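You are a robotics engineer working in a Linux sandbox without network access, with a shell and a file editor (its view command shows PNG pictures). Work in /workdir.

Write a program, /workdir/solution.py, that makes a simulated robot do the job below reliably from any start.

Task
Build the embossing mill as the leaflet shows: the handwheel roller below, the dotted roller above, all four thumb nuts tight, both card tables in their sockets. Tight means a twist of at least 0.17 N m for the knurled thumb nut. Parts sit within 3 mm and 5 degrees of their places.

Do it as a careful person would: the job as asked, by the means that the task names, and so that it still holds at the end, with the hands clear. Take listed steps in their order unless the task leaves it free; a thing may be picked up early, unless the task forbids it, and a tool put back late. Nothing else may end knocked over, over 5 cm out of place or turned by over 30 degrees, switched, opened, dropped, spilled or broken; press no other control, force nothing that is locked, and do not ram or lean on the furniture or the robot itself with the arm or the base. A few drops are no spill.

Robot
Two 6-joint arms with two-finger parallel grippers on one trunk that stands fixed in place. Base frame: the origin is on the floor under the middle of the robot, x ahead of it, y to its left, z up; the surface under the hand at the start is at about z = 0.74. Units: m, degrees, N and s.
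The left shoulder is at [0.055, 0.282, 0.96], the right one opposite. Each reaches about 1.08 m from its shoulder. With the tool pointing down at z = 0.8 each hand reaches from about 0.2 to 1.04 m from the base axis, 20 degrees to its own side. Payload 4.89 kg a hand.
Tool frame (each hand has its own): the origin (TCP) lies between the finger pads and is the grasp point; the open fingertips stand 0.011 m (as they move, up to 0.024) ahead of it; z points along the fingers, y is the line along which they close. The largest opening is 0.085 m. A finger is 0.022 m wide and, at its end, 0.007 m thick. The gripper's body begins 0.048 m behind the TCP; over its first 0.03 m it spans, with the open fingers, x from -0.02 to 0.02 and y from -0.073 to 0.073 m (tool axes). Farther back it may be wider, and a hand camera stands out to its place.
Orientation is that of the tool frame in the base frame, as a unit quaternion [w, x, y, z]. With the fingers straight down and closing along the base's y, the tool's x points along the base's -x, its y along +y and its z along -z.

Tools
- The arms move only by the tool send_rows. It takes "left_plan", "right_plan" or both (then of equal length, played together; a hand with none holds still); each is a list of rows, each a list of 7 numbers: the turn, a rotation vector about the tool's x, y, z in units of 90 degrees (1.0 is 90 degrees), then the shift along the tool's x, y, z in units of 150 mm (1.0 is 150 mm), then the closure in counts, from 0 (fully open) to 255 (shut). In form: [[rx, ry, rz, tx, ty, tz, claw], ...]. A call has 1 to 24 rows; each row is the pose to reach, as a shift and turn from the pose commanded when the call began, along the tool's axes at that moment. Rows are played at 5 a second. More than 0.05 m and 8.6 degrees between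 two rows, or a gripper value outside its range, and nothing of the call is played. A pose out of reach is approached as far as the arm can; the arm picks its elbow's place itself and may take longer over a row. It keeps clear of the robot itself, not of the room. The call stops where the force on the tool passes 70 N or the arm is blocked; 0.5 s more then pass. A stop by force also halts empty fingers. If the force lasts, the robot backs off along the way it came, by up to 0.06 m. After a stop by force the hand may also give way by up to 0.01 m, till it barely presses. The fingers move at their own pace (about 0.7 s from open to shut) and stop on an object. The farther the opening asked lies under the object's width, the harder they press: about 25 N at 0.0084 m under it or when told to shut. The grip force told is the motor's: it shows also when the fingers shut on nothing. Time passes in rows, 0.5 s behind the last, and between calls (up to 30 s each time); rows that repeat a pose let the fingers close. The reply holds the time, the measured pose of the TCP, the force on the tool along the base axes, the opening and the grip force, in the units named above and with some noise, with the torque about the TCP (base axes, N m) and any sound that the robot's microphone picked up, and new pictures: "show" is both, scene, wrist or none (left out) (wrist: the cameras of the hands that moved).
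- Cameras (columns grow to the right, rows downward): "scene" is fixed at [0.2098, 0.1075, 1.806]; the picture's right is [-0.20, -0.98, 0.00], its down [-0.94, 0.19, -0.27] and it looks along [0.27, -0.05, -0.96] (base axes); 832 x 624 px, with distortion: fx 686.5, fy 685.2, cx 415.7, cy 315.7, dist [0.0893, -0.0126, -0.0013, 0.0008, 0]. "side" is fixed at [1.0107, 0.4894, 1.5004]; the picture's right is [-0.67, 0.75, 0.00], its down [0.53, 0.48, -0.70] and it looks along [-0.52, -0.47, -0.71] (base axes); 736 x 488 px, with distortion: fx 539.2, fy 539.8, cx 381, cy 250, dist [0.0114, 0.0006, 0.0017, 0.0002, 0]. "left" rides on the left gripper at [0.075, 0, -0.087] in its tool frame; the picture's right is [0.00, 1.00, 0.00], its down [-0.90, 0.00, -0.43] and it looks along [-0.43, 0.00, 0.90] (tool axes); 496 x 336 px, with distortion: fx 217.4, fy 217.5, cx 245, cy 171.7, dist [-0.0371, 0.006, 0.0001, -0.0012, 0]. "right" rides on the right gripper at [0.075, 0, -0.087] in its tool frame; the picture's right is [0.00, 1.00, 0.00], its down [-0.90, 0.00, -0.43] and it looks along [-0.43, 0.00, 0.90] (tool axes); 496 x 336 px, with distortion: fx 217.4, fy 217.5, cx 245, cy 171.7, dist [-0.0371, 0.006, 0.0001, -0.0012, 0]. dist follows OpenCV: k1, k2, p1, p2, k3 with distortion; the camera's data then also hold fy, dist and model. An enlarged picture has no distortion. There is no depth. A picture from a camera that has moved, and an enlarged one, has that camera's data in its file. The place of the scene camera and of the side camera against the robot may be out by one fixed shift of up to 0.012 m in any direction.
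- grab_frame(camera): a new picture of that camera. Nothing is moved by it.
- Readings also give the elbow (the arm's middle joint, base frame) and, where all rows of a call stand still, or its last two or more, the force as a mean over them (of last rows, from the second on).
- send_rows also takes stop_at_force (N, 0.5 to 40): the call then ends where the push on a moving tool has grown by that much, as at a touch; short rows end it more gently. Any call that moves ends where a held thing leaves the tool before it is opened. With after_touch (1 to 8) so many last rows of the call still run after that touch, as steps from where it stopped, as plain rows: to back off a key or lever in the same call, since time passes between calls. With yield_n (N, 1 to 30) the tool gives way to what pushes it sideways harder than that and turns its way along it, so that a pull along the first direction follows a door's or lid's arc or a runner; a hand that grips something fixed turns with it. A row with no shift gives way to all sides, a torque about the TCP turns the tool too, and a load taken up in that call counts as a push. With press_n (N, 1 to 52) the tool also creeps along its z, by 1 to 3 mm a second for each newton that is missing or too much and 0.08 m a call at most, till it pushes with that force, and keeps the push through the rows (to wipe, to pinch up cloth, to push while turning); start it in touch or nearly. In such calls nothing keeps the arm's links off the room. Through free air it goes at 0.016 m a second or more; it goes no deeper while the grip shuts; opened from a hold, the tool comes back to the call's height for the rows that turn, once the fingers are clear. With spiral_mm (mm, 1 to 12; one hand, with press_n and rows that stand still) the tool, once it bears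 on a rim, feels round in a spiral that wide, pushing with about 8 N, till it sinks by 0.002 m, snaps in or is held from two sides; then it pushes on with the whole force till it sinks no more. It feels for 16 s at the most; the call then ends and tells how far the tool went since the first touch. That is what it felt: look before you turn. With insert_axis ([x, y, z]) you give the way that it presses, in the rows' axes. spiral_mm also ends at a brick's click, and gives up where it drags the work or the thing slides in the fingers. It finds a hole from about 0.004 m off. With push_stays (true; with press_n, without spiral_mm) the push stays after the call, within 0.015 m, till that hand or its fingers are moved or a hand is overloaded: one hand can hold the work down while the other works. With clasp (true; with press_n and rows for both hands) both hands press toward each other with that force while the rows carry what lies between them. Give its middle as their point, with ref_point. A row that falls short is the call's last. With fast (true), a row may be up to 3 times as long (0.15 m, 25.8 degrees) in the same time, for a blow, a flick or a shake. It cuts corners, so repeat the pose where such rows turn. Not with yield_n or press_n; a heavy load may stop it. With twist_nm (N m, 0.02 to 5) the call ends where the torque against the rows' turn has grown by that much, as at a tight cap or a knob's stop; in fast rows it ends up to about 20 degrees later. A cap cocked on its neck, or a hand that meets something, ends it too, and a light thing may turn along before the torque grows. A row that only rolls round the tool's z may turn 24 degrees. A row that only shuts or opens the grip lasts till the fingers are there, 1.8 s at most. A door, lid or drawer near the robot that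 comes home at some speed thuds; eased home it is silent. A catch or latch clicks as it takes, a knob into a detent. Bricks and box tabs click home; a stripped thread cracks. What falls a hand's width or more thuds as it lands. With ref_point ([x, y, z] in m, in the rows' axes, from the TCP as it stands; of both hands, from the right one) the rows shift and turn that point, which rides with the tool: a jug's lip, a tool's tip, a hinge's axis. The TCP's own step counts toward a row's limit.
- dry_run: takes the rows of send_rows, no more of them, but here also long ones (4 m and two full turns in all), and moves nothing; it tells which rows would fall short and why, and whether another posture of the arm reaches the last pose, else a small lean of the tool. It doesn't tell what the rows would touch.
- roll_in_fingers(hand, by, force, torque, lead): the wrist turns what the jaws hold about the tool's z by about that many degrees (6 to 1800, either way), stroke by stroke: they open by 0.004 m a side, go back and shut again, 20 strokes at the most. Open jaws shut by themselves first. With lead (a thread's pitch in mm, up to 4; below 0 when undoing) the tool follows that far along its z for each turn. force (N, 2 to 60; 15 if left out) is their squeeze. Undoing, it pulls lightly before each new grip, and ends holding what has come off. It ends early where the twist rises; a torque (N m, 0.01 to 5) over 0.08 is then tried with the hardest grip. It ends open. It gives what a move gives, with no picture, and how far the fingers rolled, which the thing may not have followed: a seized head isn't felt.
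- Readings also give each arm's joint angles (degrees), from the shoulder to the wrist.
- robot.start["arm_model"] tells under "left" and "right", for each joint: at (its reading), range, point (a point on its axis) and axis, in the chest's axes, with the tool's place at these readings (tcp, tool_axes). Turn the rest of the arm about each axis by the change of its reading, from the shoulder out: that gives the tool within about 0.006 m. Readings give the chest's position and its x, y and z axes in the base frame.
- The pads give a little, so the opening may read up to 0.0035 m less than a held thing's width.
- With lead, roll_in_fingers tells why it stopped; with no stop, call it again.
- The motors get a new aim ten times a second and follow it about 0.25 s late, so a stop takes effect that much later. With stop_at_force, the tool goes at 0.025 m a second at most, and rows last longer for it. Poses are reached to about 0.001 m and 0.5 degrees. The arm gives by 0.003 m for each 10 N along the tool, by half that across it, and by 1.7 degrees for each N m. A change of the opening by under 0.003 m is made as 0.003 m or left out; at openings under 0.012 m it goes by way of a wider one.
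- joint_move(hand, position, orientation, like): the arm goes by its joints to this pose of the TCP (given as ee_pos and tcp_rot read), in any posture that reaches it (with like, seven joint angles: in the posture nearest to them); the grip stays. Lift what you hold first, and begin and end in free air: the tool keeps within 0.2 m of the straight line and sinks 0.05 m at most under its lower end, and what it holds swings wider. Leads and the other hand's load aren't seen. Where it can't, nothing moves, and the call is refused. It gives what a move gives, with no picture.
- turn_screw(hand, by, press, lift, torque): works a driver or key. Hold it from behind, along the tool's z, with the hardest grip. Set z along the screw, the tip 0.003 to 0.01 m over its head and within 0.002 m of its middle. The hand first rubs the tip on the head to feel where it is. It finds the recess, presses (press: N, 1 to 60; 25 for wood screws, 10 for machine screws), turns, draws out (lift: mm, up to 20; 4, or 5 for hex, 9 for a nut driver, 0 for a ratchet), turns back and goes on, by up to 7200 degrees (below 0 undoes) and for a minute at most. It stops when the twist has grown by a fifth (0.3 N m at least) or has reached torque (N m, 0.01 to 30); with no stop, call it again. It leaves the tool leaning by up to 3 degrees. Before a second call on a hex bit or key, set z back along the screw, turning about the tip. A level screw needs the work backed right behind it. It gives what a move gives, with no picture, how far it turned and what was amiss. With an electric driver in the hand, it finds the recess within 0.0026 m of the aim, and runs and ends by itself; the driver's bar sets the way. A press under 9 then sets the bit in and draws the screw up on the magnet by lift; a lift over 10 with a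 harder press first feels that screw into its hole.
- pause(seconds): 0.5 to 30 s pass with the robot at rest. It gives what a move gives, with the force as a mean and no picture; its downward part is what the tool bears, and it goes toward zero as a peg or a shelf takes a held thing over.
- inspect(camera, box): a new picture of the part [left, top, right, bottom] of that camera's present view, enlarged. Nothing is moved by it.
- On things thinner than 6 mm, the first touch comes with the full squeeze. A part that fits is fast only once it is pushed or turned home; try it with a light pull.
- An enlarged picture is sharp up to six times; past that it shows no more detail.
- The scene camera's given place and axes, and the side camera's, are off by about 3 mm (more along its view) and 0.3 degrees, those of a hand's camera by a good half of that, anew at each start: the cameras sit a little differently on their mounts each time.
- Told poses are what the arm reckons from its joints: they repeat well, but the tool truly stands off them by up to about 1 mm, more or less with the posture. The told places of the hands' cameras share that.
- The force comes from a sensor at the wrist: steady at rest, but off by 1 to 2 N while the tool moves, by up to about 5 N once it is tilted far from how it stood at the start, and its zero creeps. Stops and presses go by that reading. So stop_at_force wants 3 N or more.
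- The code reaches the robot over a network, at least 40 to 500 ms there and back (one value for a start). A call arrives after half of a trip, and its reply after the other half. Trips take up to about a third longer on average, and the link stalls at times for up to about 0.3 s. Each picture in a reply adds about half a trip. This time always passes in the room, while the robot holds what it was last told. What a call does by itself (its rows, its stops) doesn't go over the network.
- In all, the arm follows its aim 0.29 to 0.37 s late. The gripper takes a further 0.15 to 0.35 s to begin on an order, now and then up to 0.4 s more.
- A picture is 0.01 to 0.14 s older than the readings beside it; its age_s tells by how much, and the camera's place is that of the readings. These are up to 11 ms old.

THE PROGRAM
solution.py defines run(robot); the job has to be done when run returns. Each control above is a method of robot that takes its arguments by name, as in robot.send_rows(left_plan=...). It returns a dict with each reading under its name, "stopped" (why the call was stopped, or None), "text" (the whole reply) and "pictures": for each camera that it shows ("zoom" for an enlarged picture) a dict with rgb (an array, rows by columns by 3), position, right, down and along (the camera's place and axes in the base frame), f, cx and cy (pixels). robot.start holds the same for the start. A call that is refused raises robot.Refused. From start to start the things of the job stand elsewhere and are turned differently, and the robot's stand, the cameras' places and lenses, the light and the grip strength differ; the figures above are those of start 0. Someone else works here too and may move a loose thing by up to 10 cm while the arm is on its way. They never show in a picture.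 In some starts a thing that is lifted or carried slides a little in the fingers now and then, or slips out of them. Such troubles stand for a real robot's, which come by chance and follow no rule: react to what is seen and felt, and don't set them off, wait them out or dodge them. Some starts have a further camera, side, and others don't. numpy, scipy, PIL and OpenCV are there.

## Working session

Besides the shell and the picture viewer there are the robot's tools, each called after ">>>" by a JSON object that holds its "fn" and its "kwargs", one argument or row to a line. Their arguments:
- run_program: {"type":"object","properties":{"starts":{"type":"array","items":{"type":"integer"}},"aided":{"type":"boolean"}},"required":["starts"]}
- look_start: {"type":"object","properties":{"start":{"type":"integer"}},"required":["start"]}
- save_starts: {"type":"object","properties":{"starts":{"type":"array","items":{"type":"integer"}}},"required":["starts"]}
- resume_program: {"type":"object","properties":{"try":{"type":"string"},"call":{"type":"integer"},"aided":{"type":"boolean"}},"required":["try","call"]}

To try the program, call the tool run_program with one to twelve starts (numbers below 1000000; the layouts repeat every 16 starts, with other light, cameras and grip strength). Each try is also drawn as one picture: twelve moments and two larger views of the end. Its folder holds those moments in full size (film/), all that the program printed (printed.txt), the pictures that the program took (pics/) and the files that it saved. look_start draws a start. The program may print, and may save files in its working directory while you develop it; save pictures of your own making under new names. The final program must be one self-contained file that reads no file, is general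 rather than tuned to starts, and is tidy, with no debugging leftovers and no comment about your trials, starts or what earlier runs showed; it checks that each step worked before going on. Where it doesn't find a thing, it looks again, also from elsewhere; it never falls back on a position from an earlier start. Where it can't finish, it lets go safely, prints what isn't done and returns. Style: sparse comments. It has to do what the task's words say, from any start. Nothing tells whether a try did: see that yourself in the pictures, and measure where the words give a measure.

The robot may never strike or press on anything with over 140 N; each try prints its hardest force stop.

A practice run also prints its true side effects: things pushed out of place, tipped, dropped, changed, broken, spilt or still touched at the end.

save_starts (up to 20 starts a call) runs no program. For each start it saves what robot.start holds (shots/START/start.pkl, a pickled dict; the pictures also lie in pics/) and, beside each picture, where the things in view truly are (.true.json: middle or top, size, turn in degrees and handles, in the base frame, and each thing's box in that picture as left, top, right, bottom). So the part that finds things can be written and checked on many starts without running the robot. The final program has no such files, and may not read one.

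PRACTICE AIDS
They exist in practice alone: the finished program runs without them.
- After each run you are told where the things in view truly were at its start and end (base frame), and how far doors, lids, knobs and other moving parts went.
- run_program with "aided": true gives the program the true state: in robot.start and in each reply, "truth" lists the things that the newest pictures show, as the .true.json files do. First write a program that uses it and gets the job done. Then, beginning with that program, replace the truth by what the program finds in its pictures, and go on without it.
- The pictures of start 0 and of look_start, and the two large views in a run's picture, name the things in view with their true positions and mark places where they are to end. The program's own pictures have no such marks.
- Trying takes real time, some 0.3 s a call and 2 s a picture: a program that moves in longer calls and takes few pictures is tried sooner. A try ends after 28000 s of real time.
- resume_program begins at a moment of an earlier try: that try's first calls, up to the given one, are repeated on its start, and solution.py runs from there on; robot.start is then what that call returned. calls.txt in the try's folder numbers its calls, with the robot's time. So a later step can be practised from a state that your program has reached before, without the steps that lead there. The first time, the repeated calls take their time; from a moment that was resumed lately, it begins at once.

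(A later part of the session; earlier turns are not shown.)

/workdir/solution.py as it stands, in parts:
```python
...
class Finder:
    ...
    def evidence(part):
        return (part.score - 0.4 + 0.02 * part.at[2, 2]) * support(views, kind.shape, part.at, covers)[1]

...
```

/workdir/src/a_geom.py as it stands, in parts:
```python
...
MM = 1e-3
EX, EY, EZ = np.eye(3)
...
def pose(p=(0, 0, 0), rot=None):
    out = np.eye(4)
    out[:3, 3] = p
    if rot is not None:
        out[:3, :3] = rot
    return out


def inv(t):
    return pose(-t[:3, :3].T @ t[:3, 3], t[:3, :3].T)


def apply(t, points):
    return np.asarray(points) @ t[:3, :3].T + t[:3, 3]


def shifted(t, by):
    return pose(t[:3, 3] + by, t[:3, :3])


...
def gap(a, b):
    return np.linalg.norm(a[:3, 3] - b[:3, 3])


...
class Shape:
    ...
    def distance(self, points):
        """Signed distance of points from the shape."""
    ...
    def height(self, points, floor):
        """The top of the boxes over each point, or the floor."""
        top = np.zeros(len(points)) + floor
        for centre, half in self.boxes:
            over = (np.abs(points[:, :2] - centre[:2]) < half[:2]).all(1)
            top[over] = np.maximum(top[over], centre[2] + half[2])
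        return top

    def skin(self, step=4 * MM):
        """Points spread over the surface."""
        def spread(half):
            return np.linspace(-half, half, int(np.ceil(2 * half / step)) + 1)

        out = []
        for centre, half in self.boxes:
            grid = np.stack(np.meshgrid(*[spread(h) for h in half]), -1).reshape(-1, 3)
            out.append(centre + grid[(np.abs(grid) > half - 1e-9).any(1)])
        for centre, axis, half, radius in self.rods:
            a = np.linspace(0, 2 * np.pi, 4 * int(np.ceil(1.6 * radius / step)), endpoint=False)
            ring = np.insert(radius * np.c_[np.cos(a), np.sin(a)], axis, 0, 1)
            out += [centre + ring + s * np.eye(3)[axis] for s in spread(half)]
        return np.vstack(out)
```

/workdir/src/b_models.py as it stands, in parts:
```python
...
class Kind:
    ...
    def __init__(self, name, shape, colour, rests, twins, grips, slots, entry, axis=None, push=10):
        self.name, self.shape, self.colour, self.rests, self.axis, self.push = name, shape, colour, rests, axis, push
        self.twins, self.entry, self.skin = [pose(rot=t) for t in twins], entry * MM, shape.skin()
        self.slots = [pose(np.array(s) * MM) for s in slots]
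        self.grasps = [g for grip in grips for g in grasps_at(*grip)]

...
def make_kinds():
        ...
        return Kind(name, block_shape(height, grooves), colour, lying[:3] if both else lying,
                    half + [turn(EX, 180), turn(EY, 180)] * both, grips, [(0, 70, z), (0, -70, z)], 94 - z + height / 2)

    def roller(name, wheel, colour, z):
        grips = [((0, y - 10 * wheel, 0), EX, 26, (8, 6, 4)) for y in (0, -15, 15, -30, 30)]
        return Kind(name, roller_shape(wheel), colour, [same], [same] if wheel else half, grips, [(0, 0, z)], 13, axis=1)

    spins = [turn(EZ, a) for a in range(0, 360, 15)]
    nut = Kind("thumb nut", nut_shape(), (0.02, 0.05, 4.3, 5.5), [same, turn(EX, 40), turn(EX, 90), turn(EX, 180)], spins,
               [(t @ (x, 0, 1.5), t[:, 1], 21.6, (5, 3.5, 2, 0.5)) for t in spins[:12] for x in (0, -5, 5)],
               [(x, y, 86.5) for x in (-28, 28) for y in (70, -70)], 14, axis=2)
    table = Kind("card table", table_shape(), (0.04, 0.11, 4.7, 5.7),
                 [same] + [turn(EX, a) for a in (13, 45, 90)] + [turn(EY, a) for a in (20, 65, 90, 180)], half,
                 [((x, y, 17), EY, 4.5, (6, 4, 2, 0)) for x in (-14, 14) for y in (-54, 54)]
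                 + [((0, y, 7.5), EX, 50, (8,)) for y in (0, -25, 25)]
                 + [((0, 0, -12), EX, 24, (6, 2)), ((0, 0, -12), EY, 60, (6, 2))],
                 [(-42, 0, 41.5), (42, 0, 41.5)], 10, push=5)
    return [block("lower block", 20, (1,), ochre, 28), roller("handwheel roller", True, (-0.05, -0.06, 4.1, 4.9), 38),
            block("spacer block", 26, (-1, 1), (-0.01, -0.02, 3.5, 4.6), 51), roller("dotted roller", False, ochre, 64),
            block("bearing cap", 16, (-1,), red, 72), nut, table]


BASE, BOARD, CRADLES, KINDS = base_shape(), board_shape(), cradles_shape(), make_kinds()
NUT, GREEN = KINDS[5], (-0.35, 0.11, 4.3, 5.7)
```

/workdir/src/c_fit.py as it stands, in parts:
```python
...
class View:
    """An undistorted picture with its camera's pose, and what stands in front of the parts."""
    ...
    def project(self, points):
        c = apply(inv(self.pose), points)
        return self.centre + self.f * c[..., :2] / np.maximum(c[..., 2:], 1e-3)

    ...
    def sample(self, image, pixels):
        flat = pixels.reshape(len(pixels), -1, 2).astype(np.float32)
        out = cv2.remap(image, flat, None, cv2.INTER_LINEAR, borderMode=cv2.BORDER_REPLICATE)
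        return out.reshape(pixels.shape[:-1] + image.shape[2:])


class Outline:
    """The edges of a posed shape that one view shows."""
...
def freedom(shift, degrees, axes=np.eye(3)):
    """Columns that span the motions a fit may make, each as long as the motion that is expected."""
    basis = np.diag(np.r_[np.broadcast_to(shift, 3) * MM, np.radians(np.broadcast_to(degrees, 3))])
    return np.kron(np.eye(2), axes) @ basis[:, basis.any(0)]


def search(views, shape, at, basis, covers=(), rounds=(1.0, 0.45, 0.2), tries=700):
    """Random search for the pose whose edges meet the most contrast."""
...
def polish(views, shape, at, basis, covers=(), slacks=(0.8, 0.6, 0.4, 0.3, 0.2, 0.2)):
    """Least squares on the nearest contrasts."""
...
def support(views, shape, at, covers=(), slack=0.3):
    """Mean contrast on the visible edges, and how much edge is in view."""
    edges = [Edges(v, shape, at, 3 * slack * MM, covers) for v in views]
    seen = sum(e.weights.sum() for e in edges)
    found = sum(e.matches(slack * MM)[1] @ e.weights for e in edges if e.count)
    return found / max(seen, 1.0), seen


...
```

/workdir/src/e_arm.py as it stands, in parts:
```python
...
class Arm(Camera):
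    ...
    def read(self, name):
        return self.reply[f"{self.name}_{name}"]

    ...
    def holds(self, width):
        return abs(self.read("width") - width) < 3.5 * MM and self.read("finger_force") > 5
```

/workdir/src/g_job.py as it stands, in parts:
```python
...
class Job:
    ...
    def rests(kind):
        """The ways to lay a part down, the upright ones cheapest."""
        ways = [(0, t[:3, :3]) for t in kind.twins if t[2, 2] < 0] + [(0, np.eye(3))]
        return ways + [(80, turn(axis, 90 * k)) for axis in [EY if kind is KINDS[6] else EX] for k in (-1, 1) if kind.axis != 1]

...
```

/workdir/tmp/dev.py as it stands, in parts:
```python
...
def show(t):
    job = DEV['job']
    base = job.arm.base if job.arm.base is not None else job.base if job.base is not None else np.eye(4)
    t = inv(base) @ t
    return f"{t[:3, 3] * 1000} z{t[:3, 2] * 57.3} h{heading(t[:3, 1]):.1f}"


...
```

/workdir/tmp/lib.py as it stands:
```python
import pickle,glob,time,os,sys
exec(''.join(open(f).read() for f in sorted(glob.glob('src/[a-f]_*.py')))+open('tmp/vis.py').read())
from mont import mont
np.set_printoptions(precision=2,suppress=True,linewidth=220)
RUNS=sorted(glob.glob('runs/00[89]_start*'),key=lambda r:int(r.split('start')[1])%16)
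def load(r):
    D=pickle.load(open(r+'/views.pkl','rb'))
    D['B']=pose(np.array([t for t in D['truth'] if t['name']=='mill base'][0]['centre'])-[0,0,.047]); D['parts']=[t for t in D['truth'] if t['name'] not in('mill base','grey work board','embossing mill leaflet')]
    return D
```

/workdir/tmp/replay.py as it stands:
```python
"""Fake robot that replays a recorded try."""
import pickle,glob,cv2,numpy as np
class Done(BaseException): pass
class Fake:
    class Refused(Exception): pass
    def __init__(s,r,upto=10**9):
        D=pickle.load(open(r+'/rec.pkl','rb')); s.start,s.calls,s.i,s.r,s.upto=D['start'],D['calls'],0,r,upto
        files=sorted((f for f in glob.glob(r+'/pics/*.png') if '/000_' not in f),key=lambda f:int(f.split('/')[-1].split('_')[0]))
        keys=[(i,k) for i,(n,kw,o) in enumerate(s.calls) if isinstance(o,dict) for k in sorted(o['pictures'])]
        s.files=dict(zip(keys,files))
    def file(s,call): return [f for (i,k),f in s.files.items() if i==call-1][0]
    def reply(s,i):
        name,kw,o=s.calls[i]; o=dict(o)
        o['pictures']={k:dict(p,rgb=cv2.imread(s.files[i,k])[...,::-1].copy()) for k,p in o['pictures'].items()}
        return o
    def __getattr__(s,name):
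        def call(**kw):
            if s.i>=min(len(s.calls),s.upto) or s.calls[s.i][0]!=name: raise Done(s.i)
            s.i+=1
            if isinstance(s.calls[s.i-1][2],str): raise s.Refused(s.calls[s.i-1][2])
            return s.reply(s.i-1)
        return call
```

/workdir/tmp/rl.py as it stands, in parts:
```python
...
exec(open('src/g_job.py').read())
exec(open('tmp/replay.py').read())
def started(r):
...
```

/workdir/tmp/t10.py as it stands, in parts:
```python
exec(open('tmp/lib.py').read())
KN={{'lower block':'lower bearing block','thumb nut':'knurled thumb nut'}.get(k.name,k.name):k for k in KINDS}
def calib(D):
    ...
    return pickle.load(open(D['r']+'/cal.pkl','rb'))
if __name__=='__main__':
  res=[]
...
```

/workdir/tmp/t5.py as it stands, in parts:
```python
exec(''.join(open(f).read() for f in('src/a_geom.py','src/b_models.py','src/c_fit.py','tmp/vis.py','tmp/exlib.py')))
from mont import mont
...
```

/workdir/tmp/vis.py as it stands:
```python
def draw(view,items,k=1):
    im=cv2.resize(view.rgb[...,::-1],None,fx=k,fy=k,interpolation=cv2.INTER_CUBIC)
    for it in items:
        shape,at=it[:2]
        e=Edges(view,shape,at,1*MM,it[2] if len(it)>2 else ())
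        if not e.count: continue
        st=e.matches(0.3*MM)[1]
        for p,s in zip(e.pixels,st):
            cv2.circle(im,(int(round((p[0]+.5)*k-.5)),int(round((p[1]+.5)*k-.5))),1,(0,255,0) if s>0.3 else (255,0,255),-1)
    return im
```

View /workdir/tmp/a.jpg

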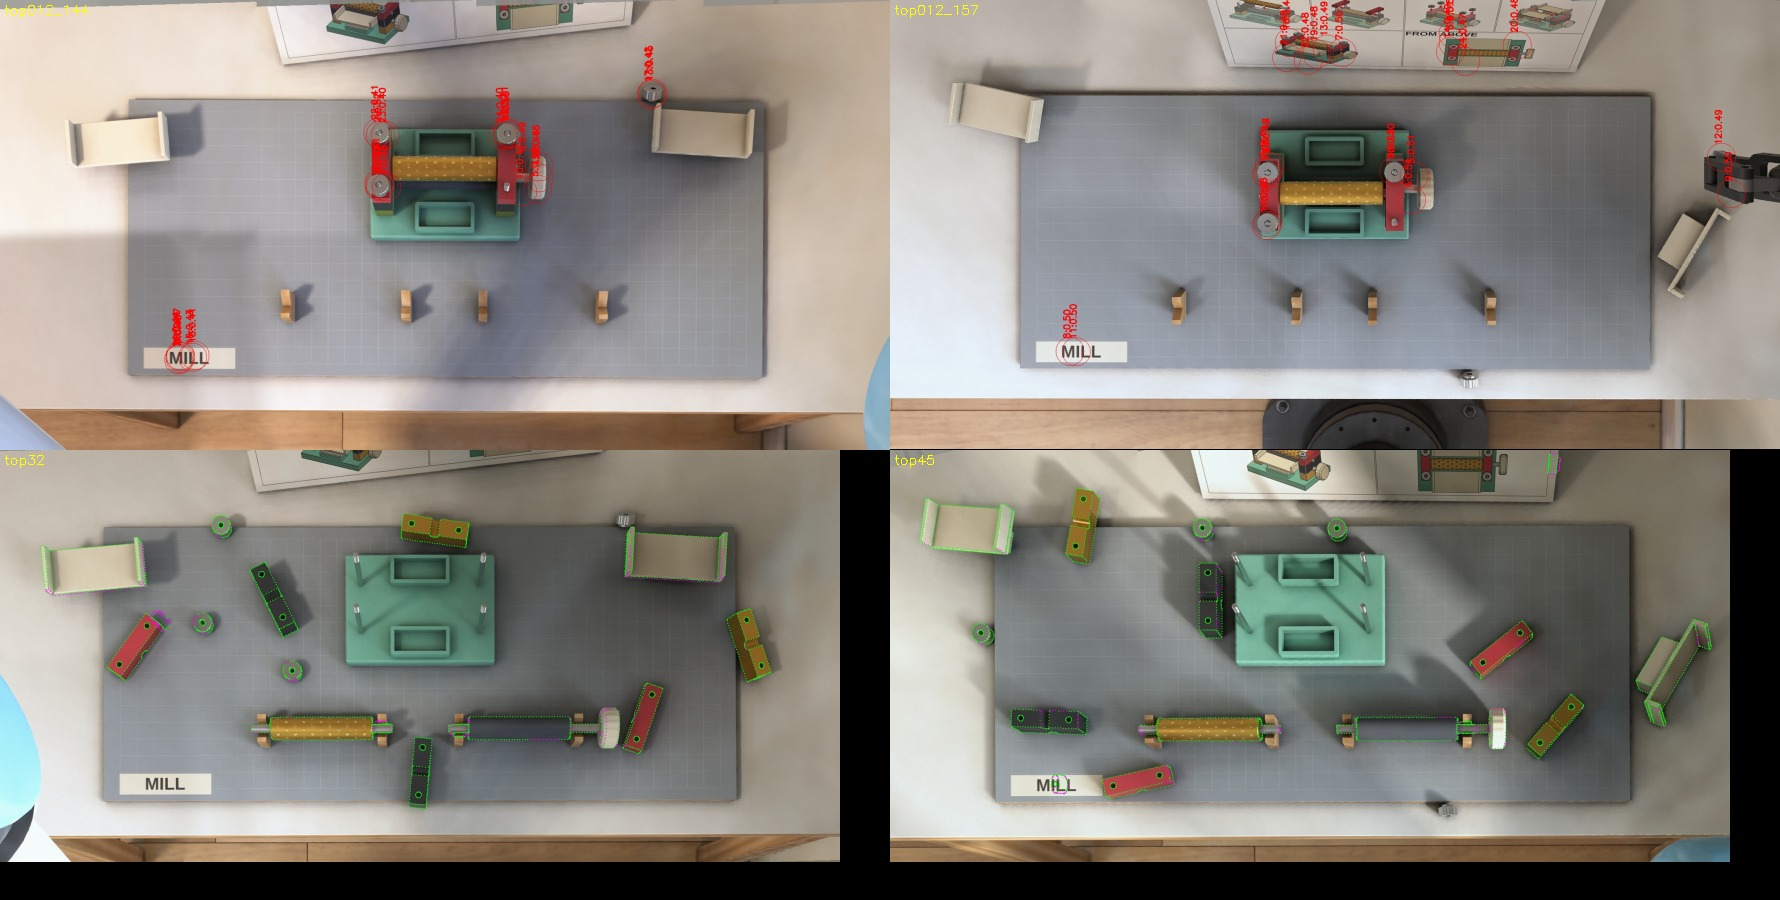

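```bash
cd /workdir && python3 - <<'EOF'
import pickle,glob,numpy as np
np.set_printoptions(precision=2,suppress=True,linewidth=200)
S=[pickle.load(open(f,'rb')) for f in sorted(glob.glob('shots/*/start.pkl'))]+[pickle.load(open(f,'rb'))['start'] for f in glob.glob('runs/*/rec.pkl')]+[pickle.load(open(f,'rb'))['start'] for f in glob.glob('runs/00[89]*/views.pkl')]
P=np.array([s['pictures']['scene']['position'] for s in S]); print(len(P),np.percentile(P,[0,10,50,90,100],axis=0))
print(P[np.argsort(P[:,0])][::3].T)
print(np.array([s['chest position'] for s in S]).std(0), np.array([s['left_ee_pos'] for s in S]).std(0))
m=S[0]['arm_model']['right']; 
for k in m: print(k,np.array(m[k]).round(3).tolist())
EOF
sed -n 1,60p tmp/t16.py; ls runs/013_*
```

```text
exec(open('tmp/lib.py').read())
import re,collections
rows=[]; why=collections.Counter()
for r in glob.glob('runs/013_*'):
    for name,tool,n,text,sh in pickle.load(open(r+'/dry.pkl','rb')):
        a=Arm.__new__(Arm); a.side=1 if name=='left' else -1; a.shoulder=sh
        roll,(ahead,length),w=a.posture(tool)
        m=re.search(r'row (\d+): ([^;]*);',text)
        if m: why[m.group(2)[:40],int(m.group(1))==n]+=1
        if m and int(m.group(1))<n: continue
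        rows.append((0 if m else 1,a.side,*tool[:3,3]*(1,a.side,1),tilt(tool),roll,ahead,length,*w[:,0],w[1,1]*a.side,w[1,2]))
print(why); A=np.array(rows); print(len(A),A[:,0].sum())
print('ok side x y z tilt roll ahead length w0x w1x w2x w3x cy cz')
B=A[A[:,0]==0]; print(B[np.argsort(-B[:,9:13].min(1))][:22])
for t in (.12,.15,.18,.2,.22,.25): 
    k=A[:,9:13].min(1)>t; print(t,k.sum(),(A[k,0]==0).sum(),A[~k,0].sum())
runs/013_start113:
calls.txt
dry.pkl
film
film.png
pics
printed.txt
solution.py

runs/013_start130:
calls.txt
dry.pkl
film
film.png
pics
printed.txt
solution.pyTraceback (most recent call last):
  File "<stdin>", line 4, in <module>
KeyError: 'pictures'
```

```bash
cd /workdir && python3 - <<'EOF'
import pickle,glob,numpy as np,json
np.set_printoptions(precision=2,suppress=True,linewidth=200)
P=np.array([json.load(open(f))['position'] for f in glob.glob('shots/*/pics/000_scene.json')+glob.glob('runs/*/pics/000_scene.json')]); print(len(P),np.percentile(P,[0,10,50,90,100],axis=0))
print(P[np.argsort(P[:,0])][::3].T)
S=[pickle.load(open(f,'rb'))['start'] for f in glob.glob('runs/*/rec.pkl')]
print(np.array([s['chest position'] for s in S]).std(0), np.array([s['left_ee_pos'] for s in S]).std(0))
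m=S[0]['arm_model']['right']; 
for k in m: print(k,np.array(m[k]).round(3).tolist())
EOF
python3 tmp/t16.py | cut -c1-200
```

```text
55 [[-0.01 -0.27  1.48]
 [ 0.06 -0.14  1.77]
 [ 0.14 -0.    1.81]
 [ 0.29  0.12  1.86]
 [ 0.87  0.17  2.18]]
[[-0.01  0.06  0.07  0.07  0.1   0.1   0.1   0.11  0.13  0.14  0.16  0.2   0.21  0.22  0.24  0.27  0.29  0.67  0.87]
 [-0.   -0.04  0.12  0.11  0.01 -0.1   0.01  0.14 -0.01 -0.08 -0.   -0.01  0.11  0.09  0.07 -0.12 -0.15  0.03  0.04]
 [ 1.48  1.8   1.78  1.78  1.83  1.8   1.76  2.15  1.78  1.81  1.84  1.83  1.81  1.82  1.83  1.82  1.85  2.18  2.15]]
[0. 0. 0.] [0.04 0.05 0.02]
at [-7.79, -16.22, 0.0, 110.42, 94.12, 90.07, -7.89]
range [[-170.0, 170.0], [-95.0, 112.0], [0.0, 0.0], [2.0, 164.0], [-66.0, 273.0], [-170.0, 170.0], [-175.0, 175.0]]
point [[0.06, -0.42, 0.0], [0.079, -0.283, 0.0], [0.079, -0.283, 0.0], [-0.057, -0.397, 0.408], [0.331, -0.45, 0.379], [0.348, -0.324, 0.379], [0.447, -0.338, 0.279]]
axis [[0.0, 0.0, 1.0], [0.136, 0.991, 0.0], [0.0, 0.0, 0.0], [0.136, 0.991, 0.0], [-0.136, -0.991, 0.0], [-0.991, 0.136, 0.001], [-0.002, -0.001, -1.0]]
Counter({("the arm would meet the robot's body", True): 14, ('joint 6 at its end (1 is at the shoulder', False): 12, ('the arm would meet the other arm', True): 4, ("the arm would meet the robot's bod
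507 489.0
ok side x y z tilt roll ahead length w0x w1x w2x w3x cy cz
[[   0.     -1.      0.21    0.43    0.89   55.03   58.73    0.24    0.28    0.31    0.35    0.31    0.21    0.57    1.03]
 [   0.     -1.      0.27    0.32    0.92   50.46   83.12    0.18    0.26    0.31    0.33    0.28    0.19    0.49    1.07]
 [   0.      1.      0.21    0.02    0.78   36.68   63.69    0.22    0.22    0.26    0.28    0.19    0.26    0.15    0.97]
 [   0.     -1.      0.24   -0.03    0.89   46.6    29.85    0.55    0.57    0.21    0.2     0.17    0.29   -0.2     1.05]
 [   0.     -1.      0.39   -0.11    0.93   59.12   55.58    0.53    0.54    0.26    0.21    0.16    0.29   -0.21    1.06]
 [   0.     -1.      0.2     0.16    0.79    7.94  131.29    0.19    0.21    0.23    0.24    0.15    0.22    0.15    1.03]
 [   0.      1.      0.35   -0.09    0.87   53.37 -111.88    0.52    0.52    0.24    0.19    0.15    0.27   -0.19    1.01]
 [   0.     -1.      0.21   -0.      0.8     0.6     1.52    0.33    0.34    0.21    0.21    0.15    0.25   -0.      1.04]
 [   0.      1.      0.27    0.35    0.91   55.77  131.43    0.17    0.24    0.28    0.29    0.26    0.15    0.55    1.05]
 [   0.     -1.      0.2     0.43    0.92   51.17   54.76    0.2     0.27    0.26    0.29    0.26    0.14    0.6     1.07]
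 [   0.     -1.      0.22   -0.13    0.84   21.41  -65.2     0.51    0.53    0.18    0.16    0.13    0.25   -0.2     1.07]
 [   0.      1.      0.25   -0.      0.77   26.94    4.6     0.31    0.31    0.17    0.14    0.09    0.21   -0.      0.99]
 [   0.     -1.      0.27   -0.13    0.8    56.17   40.95    0.35    0.37    0.15    0.11    0.08    0.2    -0.01    0.93]
 [   0.     -1.      0.26    0.03    0.77   41.62  106.35    0.29    0.3     0.15    0.1     0.06    0.18    0.01    0.95]
 [   0.     -1.      0.2    -0.05    0.83   55.92  -54.01    0.51    0.52    0.1     0.06    0.04    0.17   -0.19    0.97]
 [   0.      1.      0.23    0.01    0.82   57.27   87.      0.22    0.24    0.1     0.05    0.03    0.15    0.11    0.95]
 [   0.      1.      0.21   -0.13    0.77   41.86 -137.17    0.45    0.45    0.1     0.05    0.03    0.16   -0.14    0.95]
 [   0.     -1.      0.26    0.09    0.79   61.06  -58.07    0.27    0.28    0.11    0.06    0.02    0.15    0.03    0.91]]
0.12 472 11 28.0
0.15 428 6 67.0
0.18 376 3 116.0
0.2 336 1 154.0
0.22 297 0 192.0
0.25 211 0 278.0Traceback (most recent call last):
  File "<stdin>", line 8, in <module>
numpy._core._exceptions._UFuncOutputCastingError: Cannot cast ufunc 'multiply' output from dtype('float64') to dtype('bool') with casting rule 'same_kind'
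```

```bash
cd /workdir && cp -r src tmp/src_ctx3 && python3 - <<'EOF'
s=open('src/b_models.py').read()
s=s.replace('''    def skin(self, step=4 * MM):
        """Points spread over the surface."""
        def spread(half):''','''    @functools.cached_property
    def skin(self):
        return self.dotted(4 * MM)

    def dotted(self, step):
        """Points spread over the surface."""
        def spread(half):''')
s=s.replace("entry * MM, shape.skin()","entry * MM, shape.skin")
open('src/b_models.py','w').write(s)
EOF
cat > src/d_find.py <<'EOF'


# ---------------------------------------------------------------- finding parts

Part = namedtuple("Part", "kind at score")


class Site:
    """The board, the base on it, and the parts that are built in."""

    def __init__(self, board, drift=np.eye(4), built=()):
        self.board, self.base, self.floor = board, board @ drift, board[2, 3]
        self.solids = [(BASE, self.base), (CRADLES, board)] + [(kind.shape, self.base @ slot) for kind, slot in built]

    def covers(self, parts=()):
        return [(shape, at, 0.5 * MM) for shape, at in self.solids + [(p.kind.shape, p.at) for p in parts]]

    def over_ground(self, points):
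        """How high the points stand over the table top, the board and its cradles."""
        local = apply(inv(self.board), points)
        return local[:, 2] - CRADLES.height(local, BOARD.height(local, -9 * MM))

    def possible(self, part, others=()):
        """Whether a part can lie like this: on the table, short of the leaflet, and not inside anything."""
        x, y, _ = apply(inv(self.board), part.at[:3, 3])
        points = apply(part.at, np.vstack([np.zeros(3), part.kind.skin[::5]]))
        depths = [shape.distance(apply(inv(at), points)) for shape, at, _ in self.covers(others) + [(BOARD, self.board, 0)]]
        return (x > -0.27 and (x < 0.15 or abs(y) > 0.27) and points[:, 2].min() > self.floor - 13 * MM
                and not any((d < -2.5 * MM).mean() > 0.06 or d[0] < -MM for d in depths))


def overhead(views, lo, hi, scale):
    """Joins views taken from one place into one that looks straight down, and tells which pixels they fill."""
    eye, size = views[0].eye, np.ceil((hi - lo)[:2] * scale).astype(int)
    x, y = np.meshgrid(lo[0] + np.arange(size[0]) / scale, hi[1] - np.arange(size[1]) / scale)
    level = np.dstack([x, y, np.full_like(x, lo[2])])
    total, weight = 0, 0
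    for view in views:
        pixels = view.project(level).astype(np.float32)
        share = np.clip(np.minimum(pixels, view.size - 1 - pixels).min(2), 1e-3, 80).astype(np.float32) ** 2
        blur = max(0.4 * view.f / (eye[2] - lo[2]) / scale, 0.3)
        total += view.sample(cv2.GaussianBlur(view.rgb.astype(np.float32), (0, 0), blur), pixels) * share[..., None]
        weight += share
    camera = dict(position=eye, right=EX, down=-EY, along=-EZ, f=(eye[2] - lo[2]) * scale,
                  cx=(eye[0] - lo[0]) * scale + 0.5, cy=(hi[1] - eye[1]) * scale + 0.5)
    return View(dict(camera, rgb=total / weight[..., None])), weight > 4


def likeness(log, colour):
    """How well colours (logarithms) agree with: red over green, green over blue, darkest, brightest."""
    red, green, blue = np.moveaxis(log, -1, 0)
    tint = np.hypot(red - green - colour[0], green - blue - colour[1]) / (0.13 + 0.15 * np.hypot(*colour[:2]))
    shade = (green - np.clip(green, colour[2], colour[3])) / 0.2
    return np.exp(-0.5 * (tint ** 4 + shade ** 2))


def colour_match(views, kind, at):
    pixels = [v.project(apply(at, kind.skin)) for v in views]
    shown = np.concatenate([likeness(v.sample(v.log, p[None])[0], kind.colour)[v.holds(p)] for v, p in zip(views, pixels)])
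    return min(shown.sum() / (0.55 * max(len(shown), 1)), 1.0)


class Finder:
    """Slides the outlines of the parts over an overhead view, their middles from lo to hi."""
    SCALE, CELL, RIM = 2000, 3, 80

    def __init__(self, views, site, lo, hi):
        self.site, rim = site, self.RIM * self.CELL / self.SCALE
        self.top, filled = overhead(views, np.r_[lo[:2] - rim, lo[2] + 0.012], hi + rim, self.SCALE)
        self.filled = filled.astype(np.float32)
        dx, dy = (cv2.Sobel(self.top.log, -1, *d, scale=0.25) for d in ((1, 0), (0, 1)))
        steps = [np.sqrt(np.square(dx * float(np.cos(a)) + dy * float(np.sin(a))).sum(2)) * self.filled
                 for a in np.arange(8) * np.pi / 8]
        maps = []
        for k, step in enumerate(steps):
            beside = cv2.morphologyEx(step, cv2.MORPH_OPEN, np.ones((7, 7)))
            sharp = np.maximum(step - np.maximum(1.3 * steps[k - 4], beside) - 0.015, 0)
            spread = cv2.dilate(sharp / (sharp + 0.05), np.ones((5, 5)))
            maps.append(cv2.GaussianBlur(spread, (0, 0), 1.5)[::self.CELL, ::self.CELL])
        self.maps = np.array(maps) - 0.4 * np.mean(maps, 0)
        self.busy = cv2.dilate(np.clip(np.max(steps, 0) / 0.3 - 0.2, 0, 1), np.ones((3, 3)))

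    def silhouette(self, shape, at):
        mask, pixels = np.zeros(self.filled.shape, np.uint8), self.top.project(apply(at, shape.skin))
        mask[tuple(np.rint(pixels[self.top.holds(pixels)]).astype(int).T[::-1])] = 1
        return cv2.dilate(mask, cv2.getStructuringElement(cv2.MORPH_ELLIPSE, (11, 11)))

    def erase(self, shape, at):
        """Takes a known thing out of the evidence."""
        left = 1 - self.silhouette(shape, at)
        self.maps *= left[::self.CELL, ::self.CELL]
        self.busy *= left

    def spot(self, pixel, z):
        ray = self.top.pose[:3, :3] @ np.r_[(pixel - self.top.centre) / self.top.f, 1]
        return self.top.eye + ray * (z - self.top.eye[2]) / ray[2]

    def slide(self, kind, rot, lift, corner, size, colour):
        """The score of one stance at each cell of a tile."""
        middle = (corner + size / 2) * self.CELL
        at = pose(self.spot(middle, self.site.floor + lift - (kind.skin @ rot[2]).min()), rot)
        outline = Outline(self.top, kind.shape, at, clip=False)
        some = np.searchsorted(np.cumsum(outline.weights), (np.arange(48) + 0.5) / 48 * outline.weights.sum())
        bins = np.rint(np.arctan2(*outline.normals[some].T[::-1]) * 8 / np.pi).astype(int) % 8
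        inside = self.top.project(apply(at, 0.85 * kind.skin[np.linspace(0, len(kind.skin) - 1, 14).astype(int)]))

        def mean(images, pixels):
            cells = corner + np.clip(np.rint((pixels - middle) / self.CELL), -self.RIM, self.RIM).astype(int)
            return sum(m[v:v + size[1], u:u + size[0]] for m, (u, v) in zip(images, cells)) / len(cells)

        return mean([self.maps[k] for k in bins], outline.pixels[some]) * np.minimum(mean([colour] * 14, inside) / 0.55, 1)

    def guesses(self, kind, rests, lifts=(0,)):
        """Rough poses, the likeliest first: on the ground, or so high above the board."""
        colour = (likeness(self.top.log, kind.colour) * self.filled)[::self.CELL, ::self.CELL].astype(np.float32)
        cells, found = np.array(colour.shape[::-1]) - 2 * self.RIM, []
        count = np.ceil(cells / (160 * (self.top.eye[2] - self.site.floor) + 30)).astype(int)
        size = cells // count
        for corner, rest, lift in itertools.product(self.RIM + np.argwhere(np.ones(count)) * size, rests, lifts):
            if colour[corner[1]:, corner[0]:][:size[1], :size[0]].sum() < 20:
                continue
            stances = kind.stances(self.site.board[:3, :3] @ rest)
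            scores = np.array([self.slide(kind, rot, lift, corner, size, colour) for rot in stances])
            best = scores.max(0) * (1 if rest is kind.rests[0] else 0.92)
            for v, u in np.argwhere((best >= ndimage.maximum_filter(best, 9)) & (best > 0.12)):
                found.append((best[v, u], (corner + (u, v)) * self.CELL, stances[scores[:, v, u].argmax()], lift))
        for score, pixel, rot, lift in sorted(found, key=lambda f: -f[0]):
            at = pose(self.spot(pixel, self.site.floor + lift - (kind.skin @ rot[2]).min()), rot)
            if not lift:
                at[:3, 3] = self.spot(pixel, at[2, 3] - np.percentile(self.site.over_ground(apply(at, kind.skin)), 2))
            yield Part(kind, at, score)

    def clutter(self, part):
        """How much contrast lies in a ring round the part."""
        inside = self.silhouette(part.kind.shape, part.at)
        ring = cv2.dilate(inside, np.ones((21, 21))) > inside
        return self.busy[ring].mean() if ring.any() else 1.0


def refit(views, kind, at, basis, covers=()):
    """The best pose near a guess. A turn about a round part's own axis doesn't show."""
    if kind.axis is not None:
        basis = np.vstack([basis[:3], basis[3:] - np.outer(at[:3, kind.axis], at[:3, kind.axis] @ basis[3:])])
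    at = polish(views, kind.shape, search(views, kind.shape, at, basis, covers), basis, covers)
    return Part(kind, at, support(views, kind.shape, at, covers)[0] * colour_match(views, kind, at))


def distinct(guesses, count, each=2):
    """The first guesses, but only a few of those that lie in one place."""
    taken = []
    for guess in guesses:
        if sum(gap(guess.at, t.at) < 0.8 * guess.kind.shape.size for t in taken) < each:
            taken.append(guess)
        if len(taken) == count:
            break
    return taken


def gather(finders, wanted, refuted):
    """The best parts that the finders show, as many of each kind as are wanted, large kinds first."""
    def doubt(part):
        return 0.15 * sum(p.kind is part.kind and gap(p.at, part.at) < 0.03 for p in refuted)

    parts, site = [], finders[0].site
    for finder, solid in itertools.product(finders, site.solids):
        finder.erase(*solid)
    for kind in sorted(wanted, key=lambda k: -k.shape.size):
        fits = []
        for finder in finders:
            guesses = (g for g in finder.guesses(kind, kind.rests) if site.possible(g, parts))
            for guess in distinct(guesses, 3 * wanted[kind] + 6 + 3 * len(refuted)):
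                fit = refit([finder.top], kind, guess.at, freedom((1.5, 1.5, 0.5), (3, 3, 2)), site.covers(parts))
                fits.append(fit._replace(score=(fit.score + guess.score) / 2 - finder.clutter(fit) - doubt(fit)))
                DBG.append((fits[-1], guess.score, fit.score, finder.clutter(fit)))
        for fit in sorted(fits, key=lambda f: -f.score):
            if sum(p.kind is kind for p in parts) < wanted[kind] and fit.score > 0.15 and site.possible(fit, parts):
                parts.append(fit)
                for finder in finders:
                    finder.erase(kind.shape, fit.at)
    return parts
DBG=[]
EOF
cat > tmp/t18.py <<'EOF'
"""survey test: true vs false candidates"""
import pickle,glob,time,os,sys,json
exec(''.join(open(f).read() for f in sorted(glob.glob('src/[a-d]_*.py')))+open('tmp/vis.py').read())
np.set_printoptions(precision=2,suppress=True,linewidth=220)
NAME={'lower block':'lower bearing block','thumb nut':'knurled thumb nut'}
exec(open('tmp/replay.py').read())
def truth(n): return json.load(open(f'shots/{n%16}/pics/000_scene.true.json'))['things']
def cases():
    for r in sorted(glob.glob('runs/00[89]_start*'),key=lambda r:int(r.split('start')[1])%16):
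        def f(r=r):
            D=pickle.load(open(r+'/views.pkl','rb')); B=pose(np.array([t for t in D['truth'] if t['name']=='mill base'][0]['centre'])-[0,0,.047])
            sb=View(D['sbase']); fr=freedom((7,7,0),(0,0,1)); f=polish([sb],BASE,search([sb],BASE,B,fr),fr)
            vs=[View(D[f's{i}']) for i in range(8)]
            for v in vs: v.pose=shifted(v.pose,B[:3,3]-f[:3,3])
            return vs,B,D['truth']
        yield r[5:],f
    for r in sorted(glob.glob('runs/01[02]_start*')):
        def f(r=r):
            F=Fake(r); s=[i for i,c in enumerate(F.calls) if c[0]=='inspect' and c[1]['camera']=='scene']
            c=[c for c in s if all(c+k in s for k in range(8)) and c+8 not in s][0]
            T=truth(int(r.split('start')[1])); B=pose(np.array([t for t in T if t['name']=='mill base'][0]['centre'])-[0,0,.047])
            sb=View(F.reply(1)['pictures']['zoom']); fr=freedom((7,7,0),(0,0,1)); f=polish([sb],BASE,search([sb],BASE,B,fr),fr)
            vs=[View(F.reply(c+k)['pictures']['zoom']) for k in range(8)]
            for v in vs: v.pose=shifted(v.pose,B[:3,3]-f[:3,3])
            return vs,B,T
        yield r[5:],f
if __name__=='__main__':
  for name,f in list(cases())[int(sys.argv[1])::int(sys.argv[2])]:
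    vs,B,T=f(); b=B[:3,3]; t0=time.time(); DBG.clear()
    F=Finder(vs,Site(B),b+[-.275,-.49,0],b+[.18,.49,0]); P=gather([F],{k:len(k.slots) for k in KINDS},[]); print(name[-5:],round(time.time()-t0),end=' ')
    for k in KINDS:
        Tk=[t for t in T if t['name']==NAME.get(k.name,k.name)]
        dist=lambda g,t:np.linalg.norm((apply(g.at,(0,-.016*(k.name[0]=='h'),0))-t['centre'])[:2])*1000
        true=[max([d for d in DBG if d[0].kind is k and dist(d[0],t)<10],key=lambda d:d[0].score,default=None) for t in Tk]
        false=max([d for d in DBG if d[0].kind is k and min([dist(d[0],t) for t in Tk]+[999])>max(k.shape.size*1000,25)],key=lambda d:d[0].score,default=None)
        fmt=lambda d:'--' if d is None else f'{d[0].score*100:.0f}'
        print(k.name[:2],*map(fmt,true),'/'+fmt(false),end='  ')
        if k is NUT:
            w=min(true,key=lambda d:d[0].score if d else -1)
            print('(',np.array(w[1:]) if w else '',np.array(false[1:]) if false else '',((false[0].at[:2,3]-b[:2])*1000).astype(int) if false else '',')',end=' ')
    print(flush=True)
    pickle.dump([(p.kind.name,p.at,p.score) for p in P],open(f'tmp/sv_{name}.pkl','wb'))
EOF
(python3 tmp/t18.py 0 2 > tmp/o1 2>&1 &) ; python3 tmp/t18.py 1 2 > tmp/o2 2>&1; sleep 15; cat tmp/o1 tmp/o2 | cut -c1-220 | head -40
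```

```text
Traceback (most recent call last):
  File "/workdir/tmp/t18.py", line 30, in <module>
    F=Finder(vs,Site(B),b+[-.275,-.49,0],b+[.18,.49,0]); P=gather([F],{k:len(k.slots) for k in KINDS},[]); print(name[-5:],round(time.time()-t0),end=' ')
                                                           ~~~~~~^^^^^^^^^^^^^^^^^^^^^^^^^^^^^^^^^^^^^^^^
  File "<string>", line 721, in gather
  File "<string>", line 645, in erase
  File "<string>", line 639, in silhouette
  File "<string>", line 44, in apply
ValueError: matmul: Input operand 0 does not have enough dimensions (has 0, gufunc core with signature (n?,k),(k,m?)->(n?,m?) requires 1)
Traceback (most recent call last):
  File "/workdir/tmp/t18.py", line 30, in <module>
    F=Finder(vs,Site(B),b+[-.275,-.49,0],b+[.18,.49,0]); P=gather([F],{k:len(k.slots) for k in KINDS},[]); print(name[-5:],round(time.time()-t0),end=' ')
                                                           ~~~~~~^^^^^^^^^^^^^^^^^^^^^^^^^^^^^^^^^^^^^^^^
  File "<string>", line 721, in gather
  File "<string>", line 645, in erase
  File "<string>", line 639, in silhouette
  File "<string>", line 44, in apply
ValueError: matmul: Input operand 0 does not have enough dimensions (has 0, gufunc core with signature (n?,k),(k,m?)->(n?,m?) requires 1)
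```

```bash
cd /workdir && grep -n "skin" src/*.py | head -20
```

```text
src/a_geom.py:184:    def skin(self, step=4 * MM):
src/b_models.py:125:        self.twins, self.entry, self.skin = [pose(rot=t) for t in twins], entry * MM, shape.skin
src/d_find.py:26:        points = apply(part.at, np.vstack([np.zeros(3), part.kind.skin[::5]]))
src/d_find.py:58:    pixels = [v.project(apply(at, kind.skin)) for v in views]
src/d_find.py:84:        mask, pixels = np.zeros(self.filled.shape, np.uint8), self.top.project(apply(at, shape.skin))
src/d_find.py:101:        at = pose(self.spot(middle, self.site.floor + lift - (kind.skin @ rot[2]).min()), rot)
src/d_find.py:105:        inside = self.top.project(apply(at, 0.85 * kind.skin[np.linspace(0, len(kind.skin) - 1, 14).astype(int)]))
src/d_find.py:128:            at = pose(self.spot(pixel, self.site.floor + lift - (kind.skin @ rot[2]).min()), rot)
src/d_find.py:130:                at[:3, 3] = self.spot(pixel, at[2, 3] - np.percentile(self.site.over_ground(apply(at, kind.skin)), 2))
src/f_plan.py:7:FRAME = np.vstack([BASE.skin(), CRADLES.skin(), [p for p in BOARD.skin() if BOARD.distance(p[None] * (1.01, 1.005, 1)) > MM / 4]])
src/f_plan.py:12:    return gripper_shape(width, True).skin(0.025)
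src/f_plan.py:24:        self.exact = apply(arm.base, np.vstack([FRAME] + [apply(slot, kind.skin) for kind, slot in built]))
src/f_plan.py:25:        self.rough = np.vstack([np.zeros((0, 3))] + [apply(p.at, p.kind.skin) for p in loose])
src/f_plan.py:70:            own = apply(inv(grasp.at), kind.skin)
src/f_plan.py:107:                goal = pose(spot + EZ * (2 * MM - (kind.skin @ rot[2]).min()), rot)
src/g_job.py:45:            points = np.vstack([points, apply(self.arm.load.held, self.arm.load.kind.skin)])
src/g_job.py:175:        views, covers = [arm.picture(apply(part.at, 1.3 * kind.skin))], self.covers(arm.base)
src/g_job.py:197:        views = [arm.picture(apply(at, kind.skin * 1.15) + np.outer(np.sign(kind.skin[:, 0]), EX) * 0.004)]
src/g_job.py:265:        views = [arm.picture(apply(at, 1.4 * kind.skin))]
```

```bash
cd /workdir && python3 - <<'EOF'
s=open('src/a_geom.py').read()
s=s.replace('''    def skin(self, step=4 * MM):
        """Points spread over the surface."""
        def spread(half):''','''    @functools.cached_property
    def skin(self):
        return self.dotted(4 * MM)

    def dotted(self, step):
        """Points spread over the surface."""
        def spread(half):''')
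open('src/a_geom.py','w').write(s)
EOF
python3 tmp/t18.py 0 2 > tmp/o1 2>&1 & python3 tmp/t18.py 1 2 > tmp/o2 2>&1; wait; cat tmp/o1 tmp/o2 | cut -c1-220 | head -40
```

```text
art32 27 lo 71 57 /20  ha 43 /18  sp 70 71 /36  do 43 /29  be 64 63 /19  th 44 47 43 35 /24  ( [0.42 0.47 0.09] [0.55 0.49 0.28] [-206  317] ) ca 57 53 /26  
art19 26 lo 56 67 /--  ha 46 /15  sp 62 54 /38  do 46 /17  be 63 56 /5  th 42 44 47 45 /23  ( [0.6  0.5  0.13] [0.48 0.33 0.17] [  74 -487] ) ca 64 56 /43  
art37 25 lo 65 59 /5  ha 43 /22  sp 68 31 /43  do 42 /18  be 65 52 /2  th 46 48 45 49 /32  ( [0.66 0.67 0.21] [0.43 0.44 0.11] [-140 -385] ) ca 56 59 /27  
art39 29 lo 64 59 /21  ha 45 /20  sp 62 57 /41  do 48 /17  be 58 67 /-2  th 45 47 50 46 /33  ( [0.49 0.52 0.06] [0.47 0.49 0.15] [ 144 -166] ) ca 60 62 /24  
art25 29 lo 62 65 /12  ha 41 /21  sp 42 61 /19  do 44 /16  be 59 65 /--  th 41 45 45 42 /27  ( [0.59 0.62 0.19] [0.4  0.47 0.17] [-184 -474] ) ca 56 56 /30  
art43 29 lo 68 62 /12  ha 48 /21  sp 66 65 /23  do 44 /24  be 61 61 /14  th 45 41 40 34 /37  ( [0.57 0.54 0.22] [0.41 0.51 0.09] [175 294] ) ca 54 46 /22  
art45 28 lo 63 61 /--  ha 49 /17  sp 58 46 /35  do 46 /22  be 56 63 /8  th 39 43 37 33 /43  ( [0.47 0.67 0.24] [0.44 0.55 0.06] [ 185 -292] ) ca 55 56 /27  
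rt113 31 lo 49 61 /--  ha 43 /19  sp 59 57 /34  do 42 /20  be 70 69 /28  th 43 50 45 43 /37  ( [0.56 0.51 0.11] [0.46 0.53 0.13] [143 174] ) ca 51 60 /27  
rt130 31 lo 69 67 /24  ha 50 /14  sp 30 66 /36  do 40 /24  be 66 57 /--  th 40 38 28 44 /32  ( [0.47 0.52 0.21] [0.39 0.44 0.09] [-49  99] ) ca 58 50 /41  
rt144 29 lo 69 52 /--  ha 45 /21  sp 66 68 /20  do 42 /27  be 59 56 /1  th 36 41 38 40 /21  ( [0.52 0.43 0.12] [0.52 0.48 0.29] [-205  317] ) ca 56 53 /27  
rt147 26 lo 60 68 /-1  ha 41 /23  sp 64 55 /25  do -- /17  be 61 59 /-19  th 48 46 -- 47 /34  (  [0.49 0.61 0.21] [  23 -455] ) ca 61 61 /30  
rt157 23 lo 57 65 /-24  ha 53 /15  sp 59 50 /38  do 49 /21  be 53 65 /-35  th 31 44 40 -- /36  (  [0.52 0.5  0.15] [  30 -464] ) ca 46 56 /23  
art34 26 lo 67 66 /--  ha 49 /23  sp 32 63 /28  do 41 /21  be 66 67 /15  th 49 44 36 46 /23  ( [0.47 0.49 0.11] [0.5  0.42 0.24] [-208  313] ) ca 55 56 /19  
art36 26 lo 70 61 /15  ha 50 /23  sp 62 67 /26  do 41 /15  be 54 57 /--  th 32 37 56 47 /33  ( [0.53 0.49 0.19] [0.43 0.5  0.13] [142 151] ) ca 66 60 /31  
art38 26 lo 50 66 /12  ha 47 /17  sp 40 58 /30  do 45 /16  be 49 62 /-13  th 45 49 42 49 /37  ( [0.62 0.69 0.24] [0.48 0.52 0.13] [ 146 -221] ) ca 54 66 /26  
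art40 26 lo 66 56 /14  ha 43 /22  sp -- 58 /42  do 47 /20  be 52 61 /14  th 42 44 43 46 /42  ( [0.53 0.49 0.09] [0.48 0.69 0.16] [  0 327] ) ca 63 54 /36  
art42 29 lo 56 58 /--  ha 45 /18  sp 63 52 /30  do 41 /21  be 65 65 /15  th 48 43 37 44 /34  ( [0.53 0.51 0.15] [0.42 0.5  0.12] [145 149] ) ca 53 -- /23  
art44 29 lo 66 70 /--  ha 44 /13  sp 38 58 /26  do 44 /29  be 70 64 /2  th 43 45 48 54 /35  ( [0.57 0.51 0.11] [0.38 0.48 0.08] [149 270] ) ca 56 66 /28  
art46 28 lo 69 69 /15  ha 42 /26  sp 66 65 /26  do 40 /19  be 64 57 /--  th 47 44 37 46 /27  ( [0.52 0.5  0.14] [0.36 0.36 0.09] [-260   27] ) ca 55 65 /25  
rt121 30 lo 68 64 /15  ha 44 /23  sp 48 60 /24  do 49 /23  be 65 63 /12  th 44 47 46 44 /34  ( [0.57 0.6  0.15] [0.37 0.37 0.03] [ 132 -478] ) ca 51 56 /30  
rt129 30 lo 60 59 /1  ha 40 /23  sp 68 53 /40  do 44 /19  be 68 59 /6  th 40 41 37 39 /36  ( [0.55 0.44 0.13] [0.45 0.51 0.12] [143 175] ) ca 55 62 /24  
rt146 31 lo 67 62 /--  ha 48 /19  sp 46 60 /--  do 49 /24  be 65 68 /--  th 42 48 41 44 /35  ( [0.51 0.61 0.15] [0.4  0.42 0.06] [-259 -164] ) ca 59 56 /28  
rt149 28 lo 69 66 /13  ha 50 /22  sp 66 48 /33  do 46 /23  be 71 64 /12  th 42 48 48 41 /29  ( [0.58 0.57 0.16] [0.37 0.39 0.09] [-261    4] ) ca 57 50 /36  
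```

```bash
cd /workdir && cat > tmp/t19.py <<'EOF'
"""collect nut candidates (crops + pose) for tuning"""
__name__='x'
exec(open('tmp/t18.py').read())
out=[]
for name,f in list(cases())[int(sys.argv[1])::int(sys.argv[2])]:
    vs,B,T=f(); b=B[:3,3]; DBG.clear()
    F=Finder(vs,Site(B),b+[-.275,-.49,0],b+[.18,.49,0]); P=gather([F],{k:len(k.slots)+4*(k is NUT) for k in KINDS},[])
    top=dict(position=F.top.eye,right=EX,down=-EY,along=-EZ,f=F.top.f,cx=F.top.centre[0]+.5,cy=F.top.centre[1]+.5,rgb=np.clip(F.top.rgb+.5,0,255).astype('uint8'))
    pickle.dump(dict(top=top,B=B,T=T,parts=[(KINDS.index(p.kind),p.at,p.score) for p in P],cands=[(KINDS.index(d[0].kind),d[0].at,d[0].score,*d[1:]) for d in DBG]),open(f'tmp/sv_{name}.pkl','wb'))
EOF
python3 tmp/t19.py 0 2 > tmp/o1 2>&1 & python3 tmp/t19.py 1 2 > tmp/o2 2>&1; wait; head -5 tmp/o1 tmp/o2
cat > tmp/t20.py <<'EOF'
__name__='x'
exec(open('tmp/t18.py').read())
rows=[[],[]]
for f in sorted(glob.glob('tmp/sv_*.pkl')):
    D=pickle.load(open(f,'rb')); v=View(D['top']); Tk=[t for t in D['T'] if 'nut' in t['name']]
    def crop(p,txt):
        u,w=v.project(np.array(p)).astype(int); im=cv2.resize(cv2.getRectSubPix(v.rgb[...,::-1].copy(),(90,90),(float(u),float(w))),None,fx=1.5,fy=1.5,interpolation=cv2.INTER_CUBIC)
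        cv2.putText(im,txt,(2,12),0,.4,(0,255,255),1); return im
    C=[c for c in D['cands'] if c[0]==5]; dist=lambda c,t:np.linalg.norm((c[1][:3,3]-t['centre'])[:2])*1000
    s=[max([c[2] for c in C if dist(c,t)<10],default=0) for t in Tk]; i=int(np.argmin(s))
    rows[0].append(crop(Tk[i]['centre'],f'{f[-7:-4]} {s[i]:.2f}'))
    c=max([c for c in C if min(dist(c,t) for t in Tk)>25],key=lambda c:c[2]); rows[1].append(crop(c[1][:3,3],f'{c[2]:.2f}'))
rows=[r+[r[0]*0]*(24-len(r)) for r in rows]
cv2.imwrite('tmp/a.jpg',np.vstack([np.hstack(r[k:k+12]) for r in rows for k in (0,12)]))
EOF
python3 tmp/t20.py
```

```text
==> tmp/o1 <==

==> tmp/o2 <==
```

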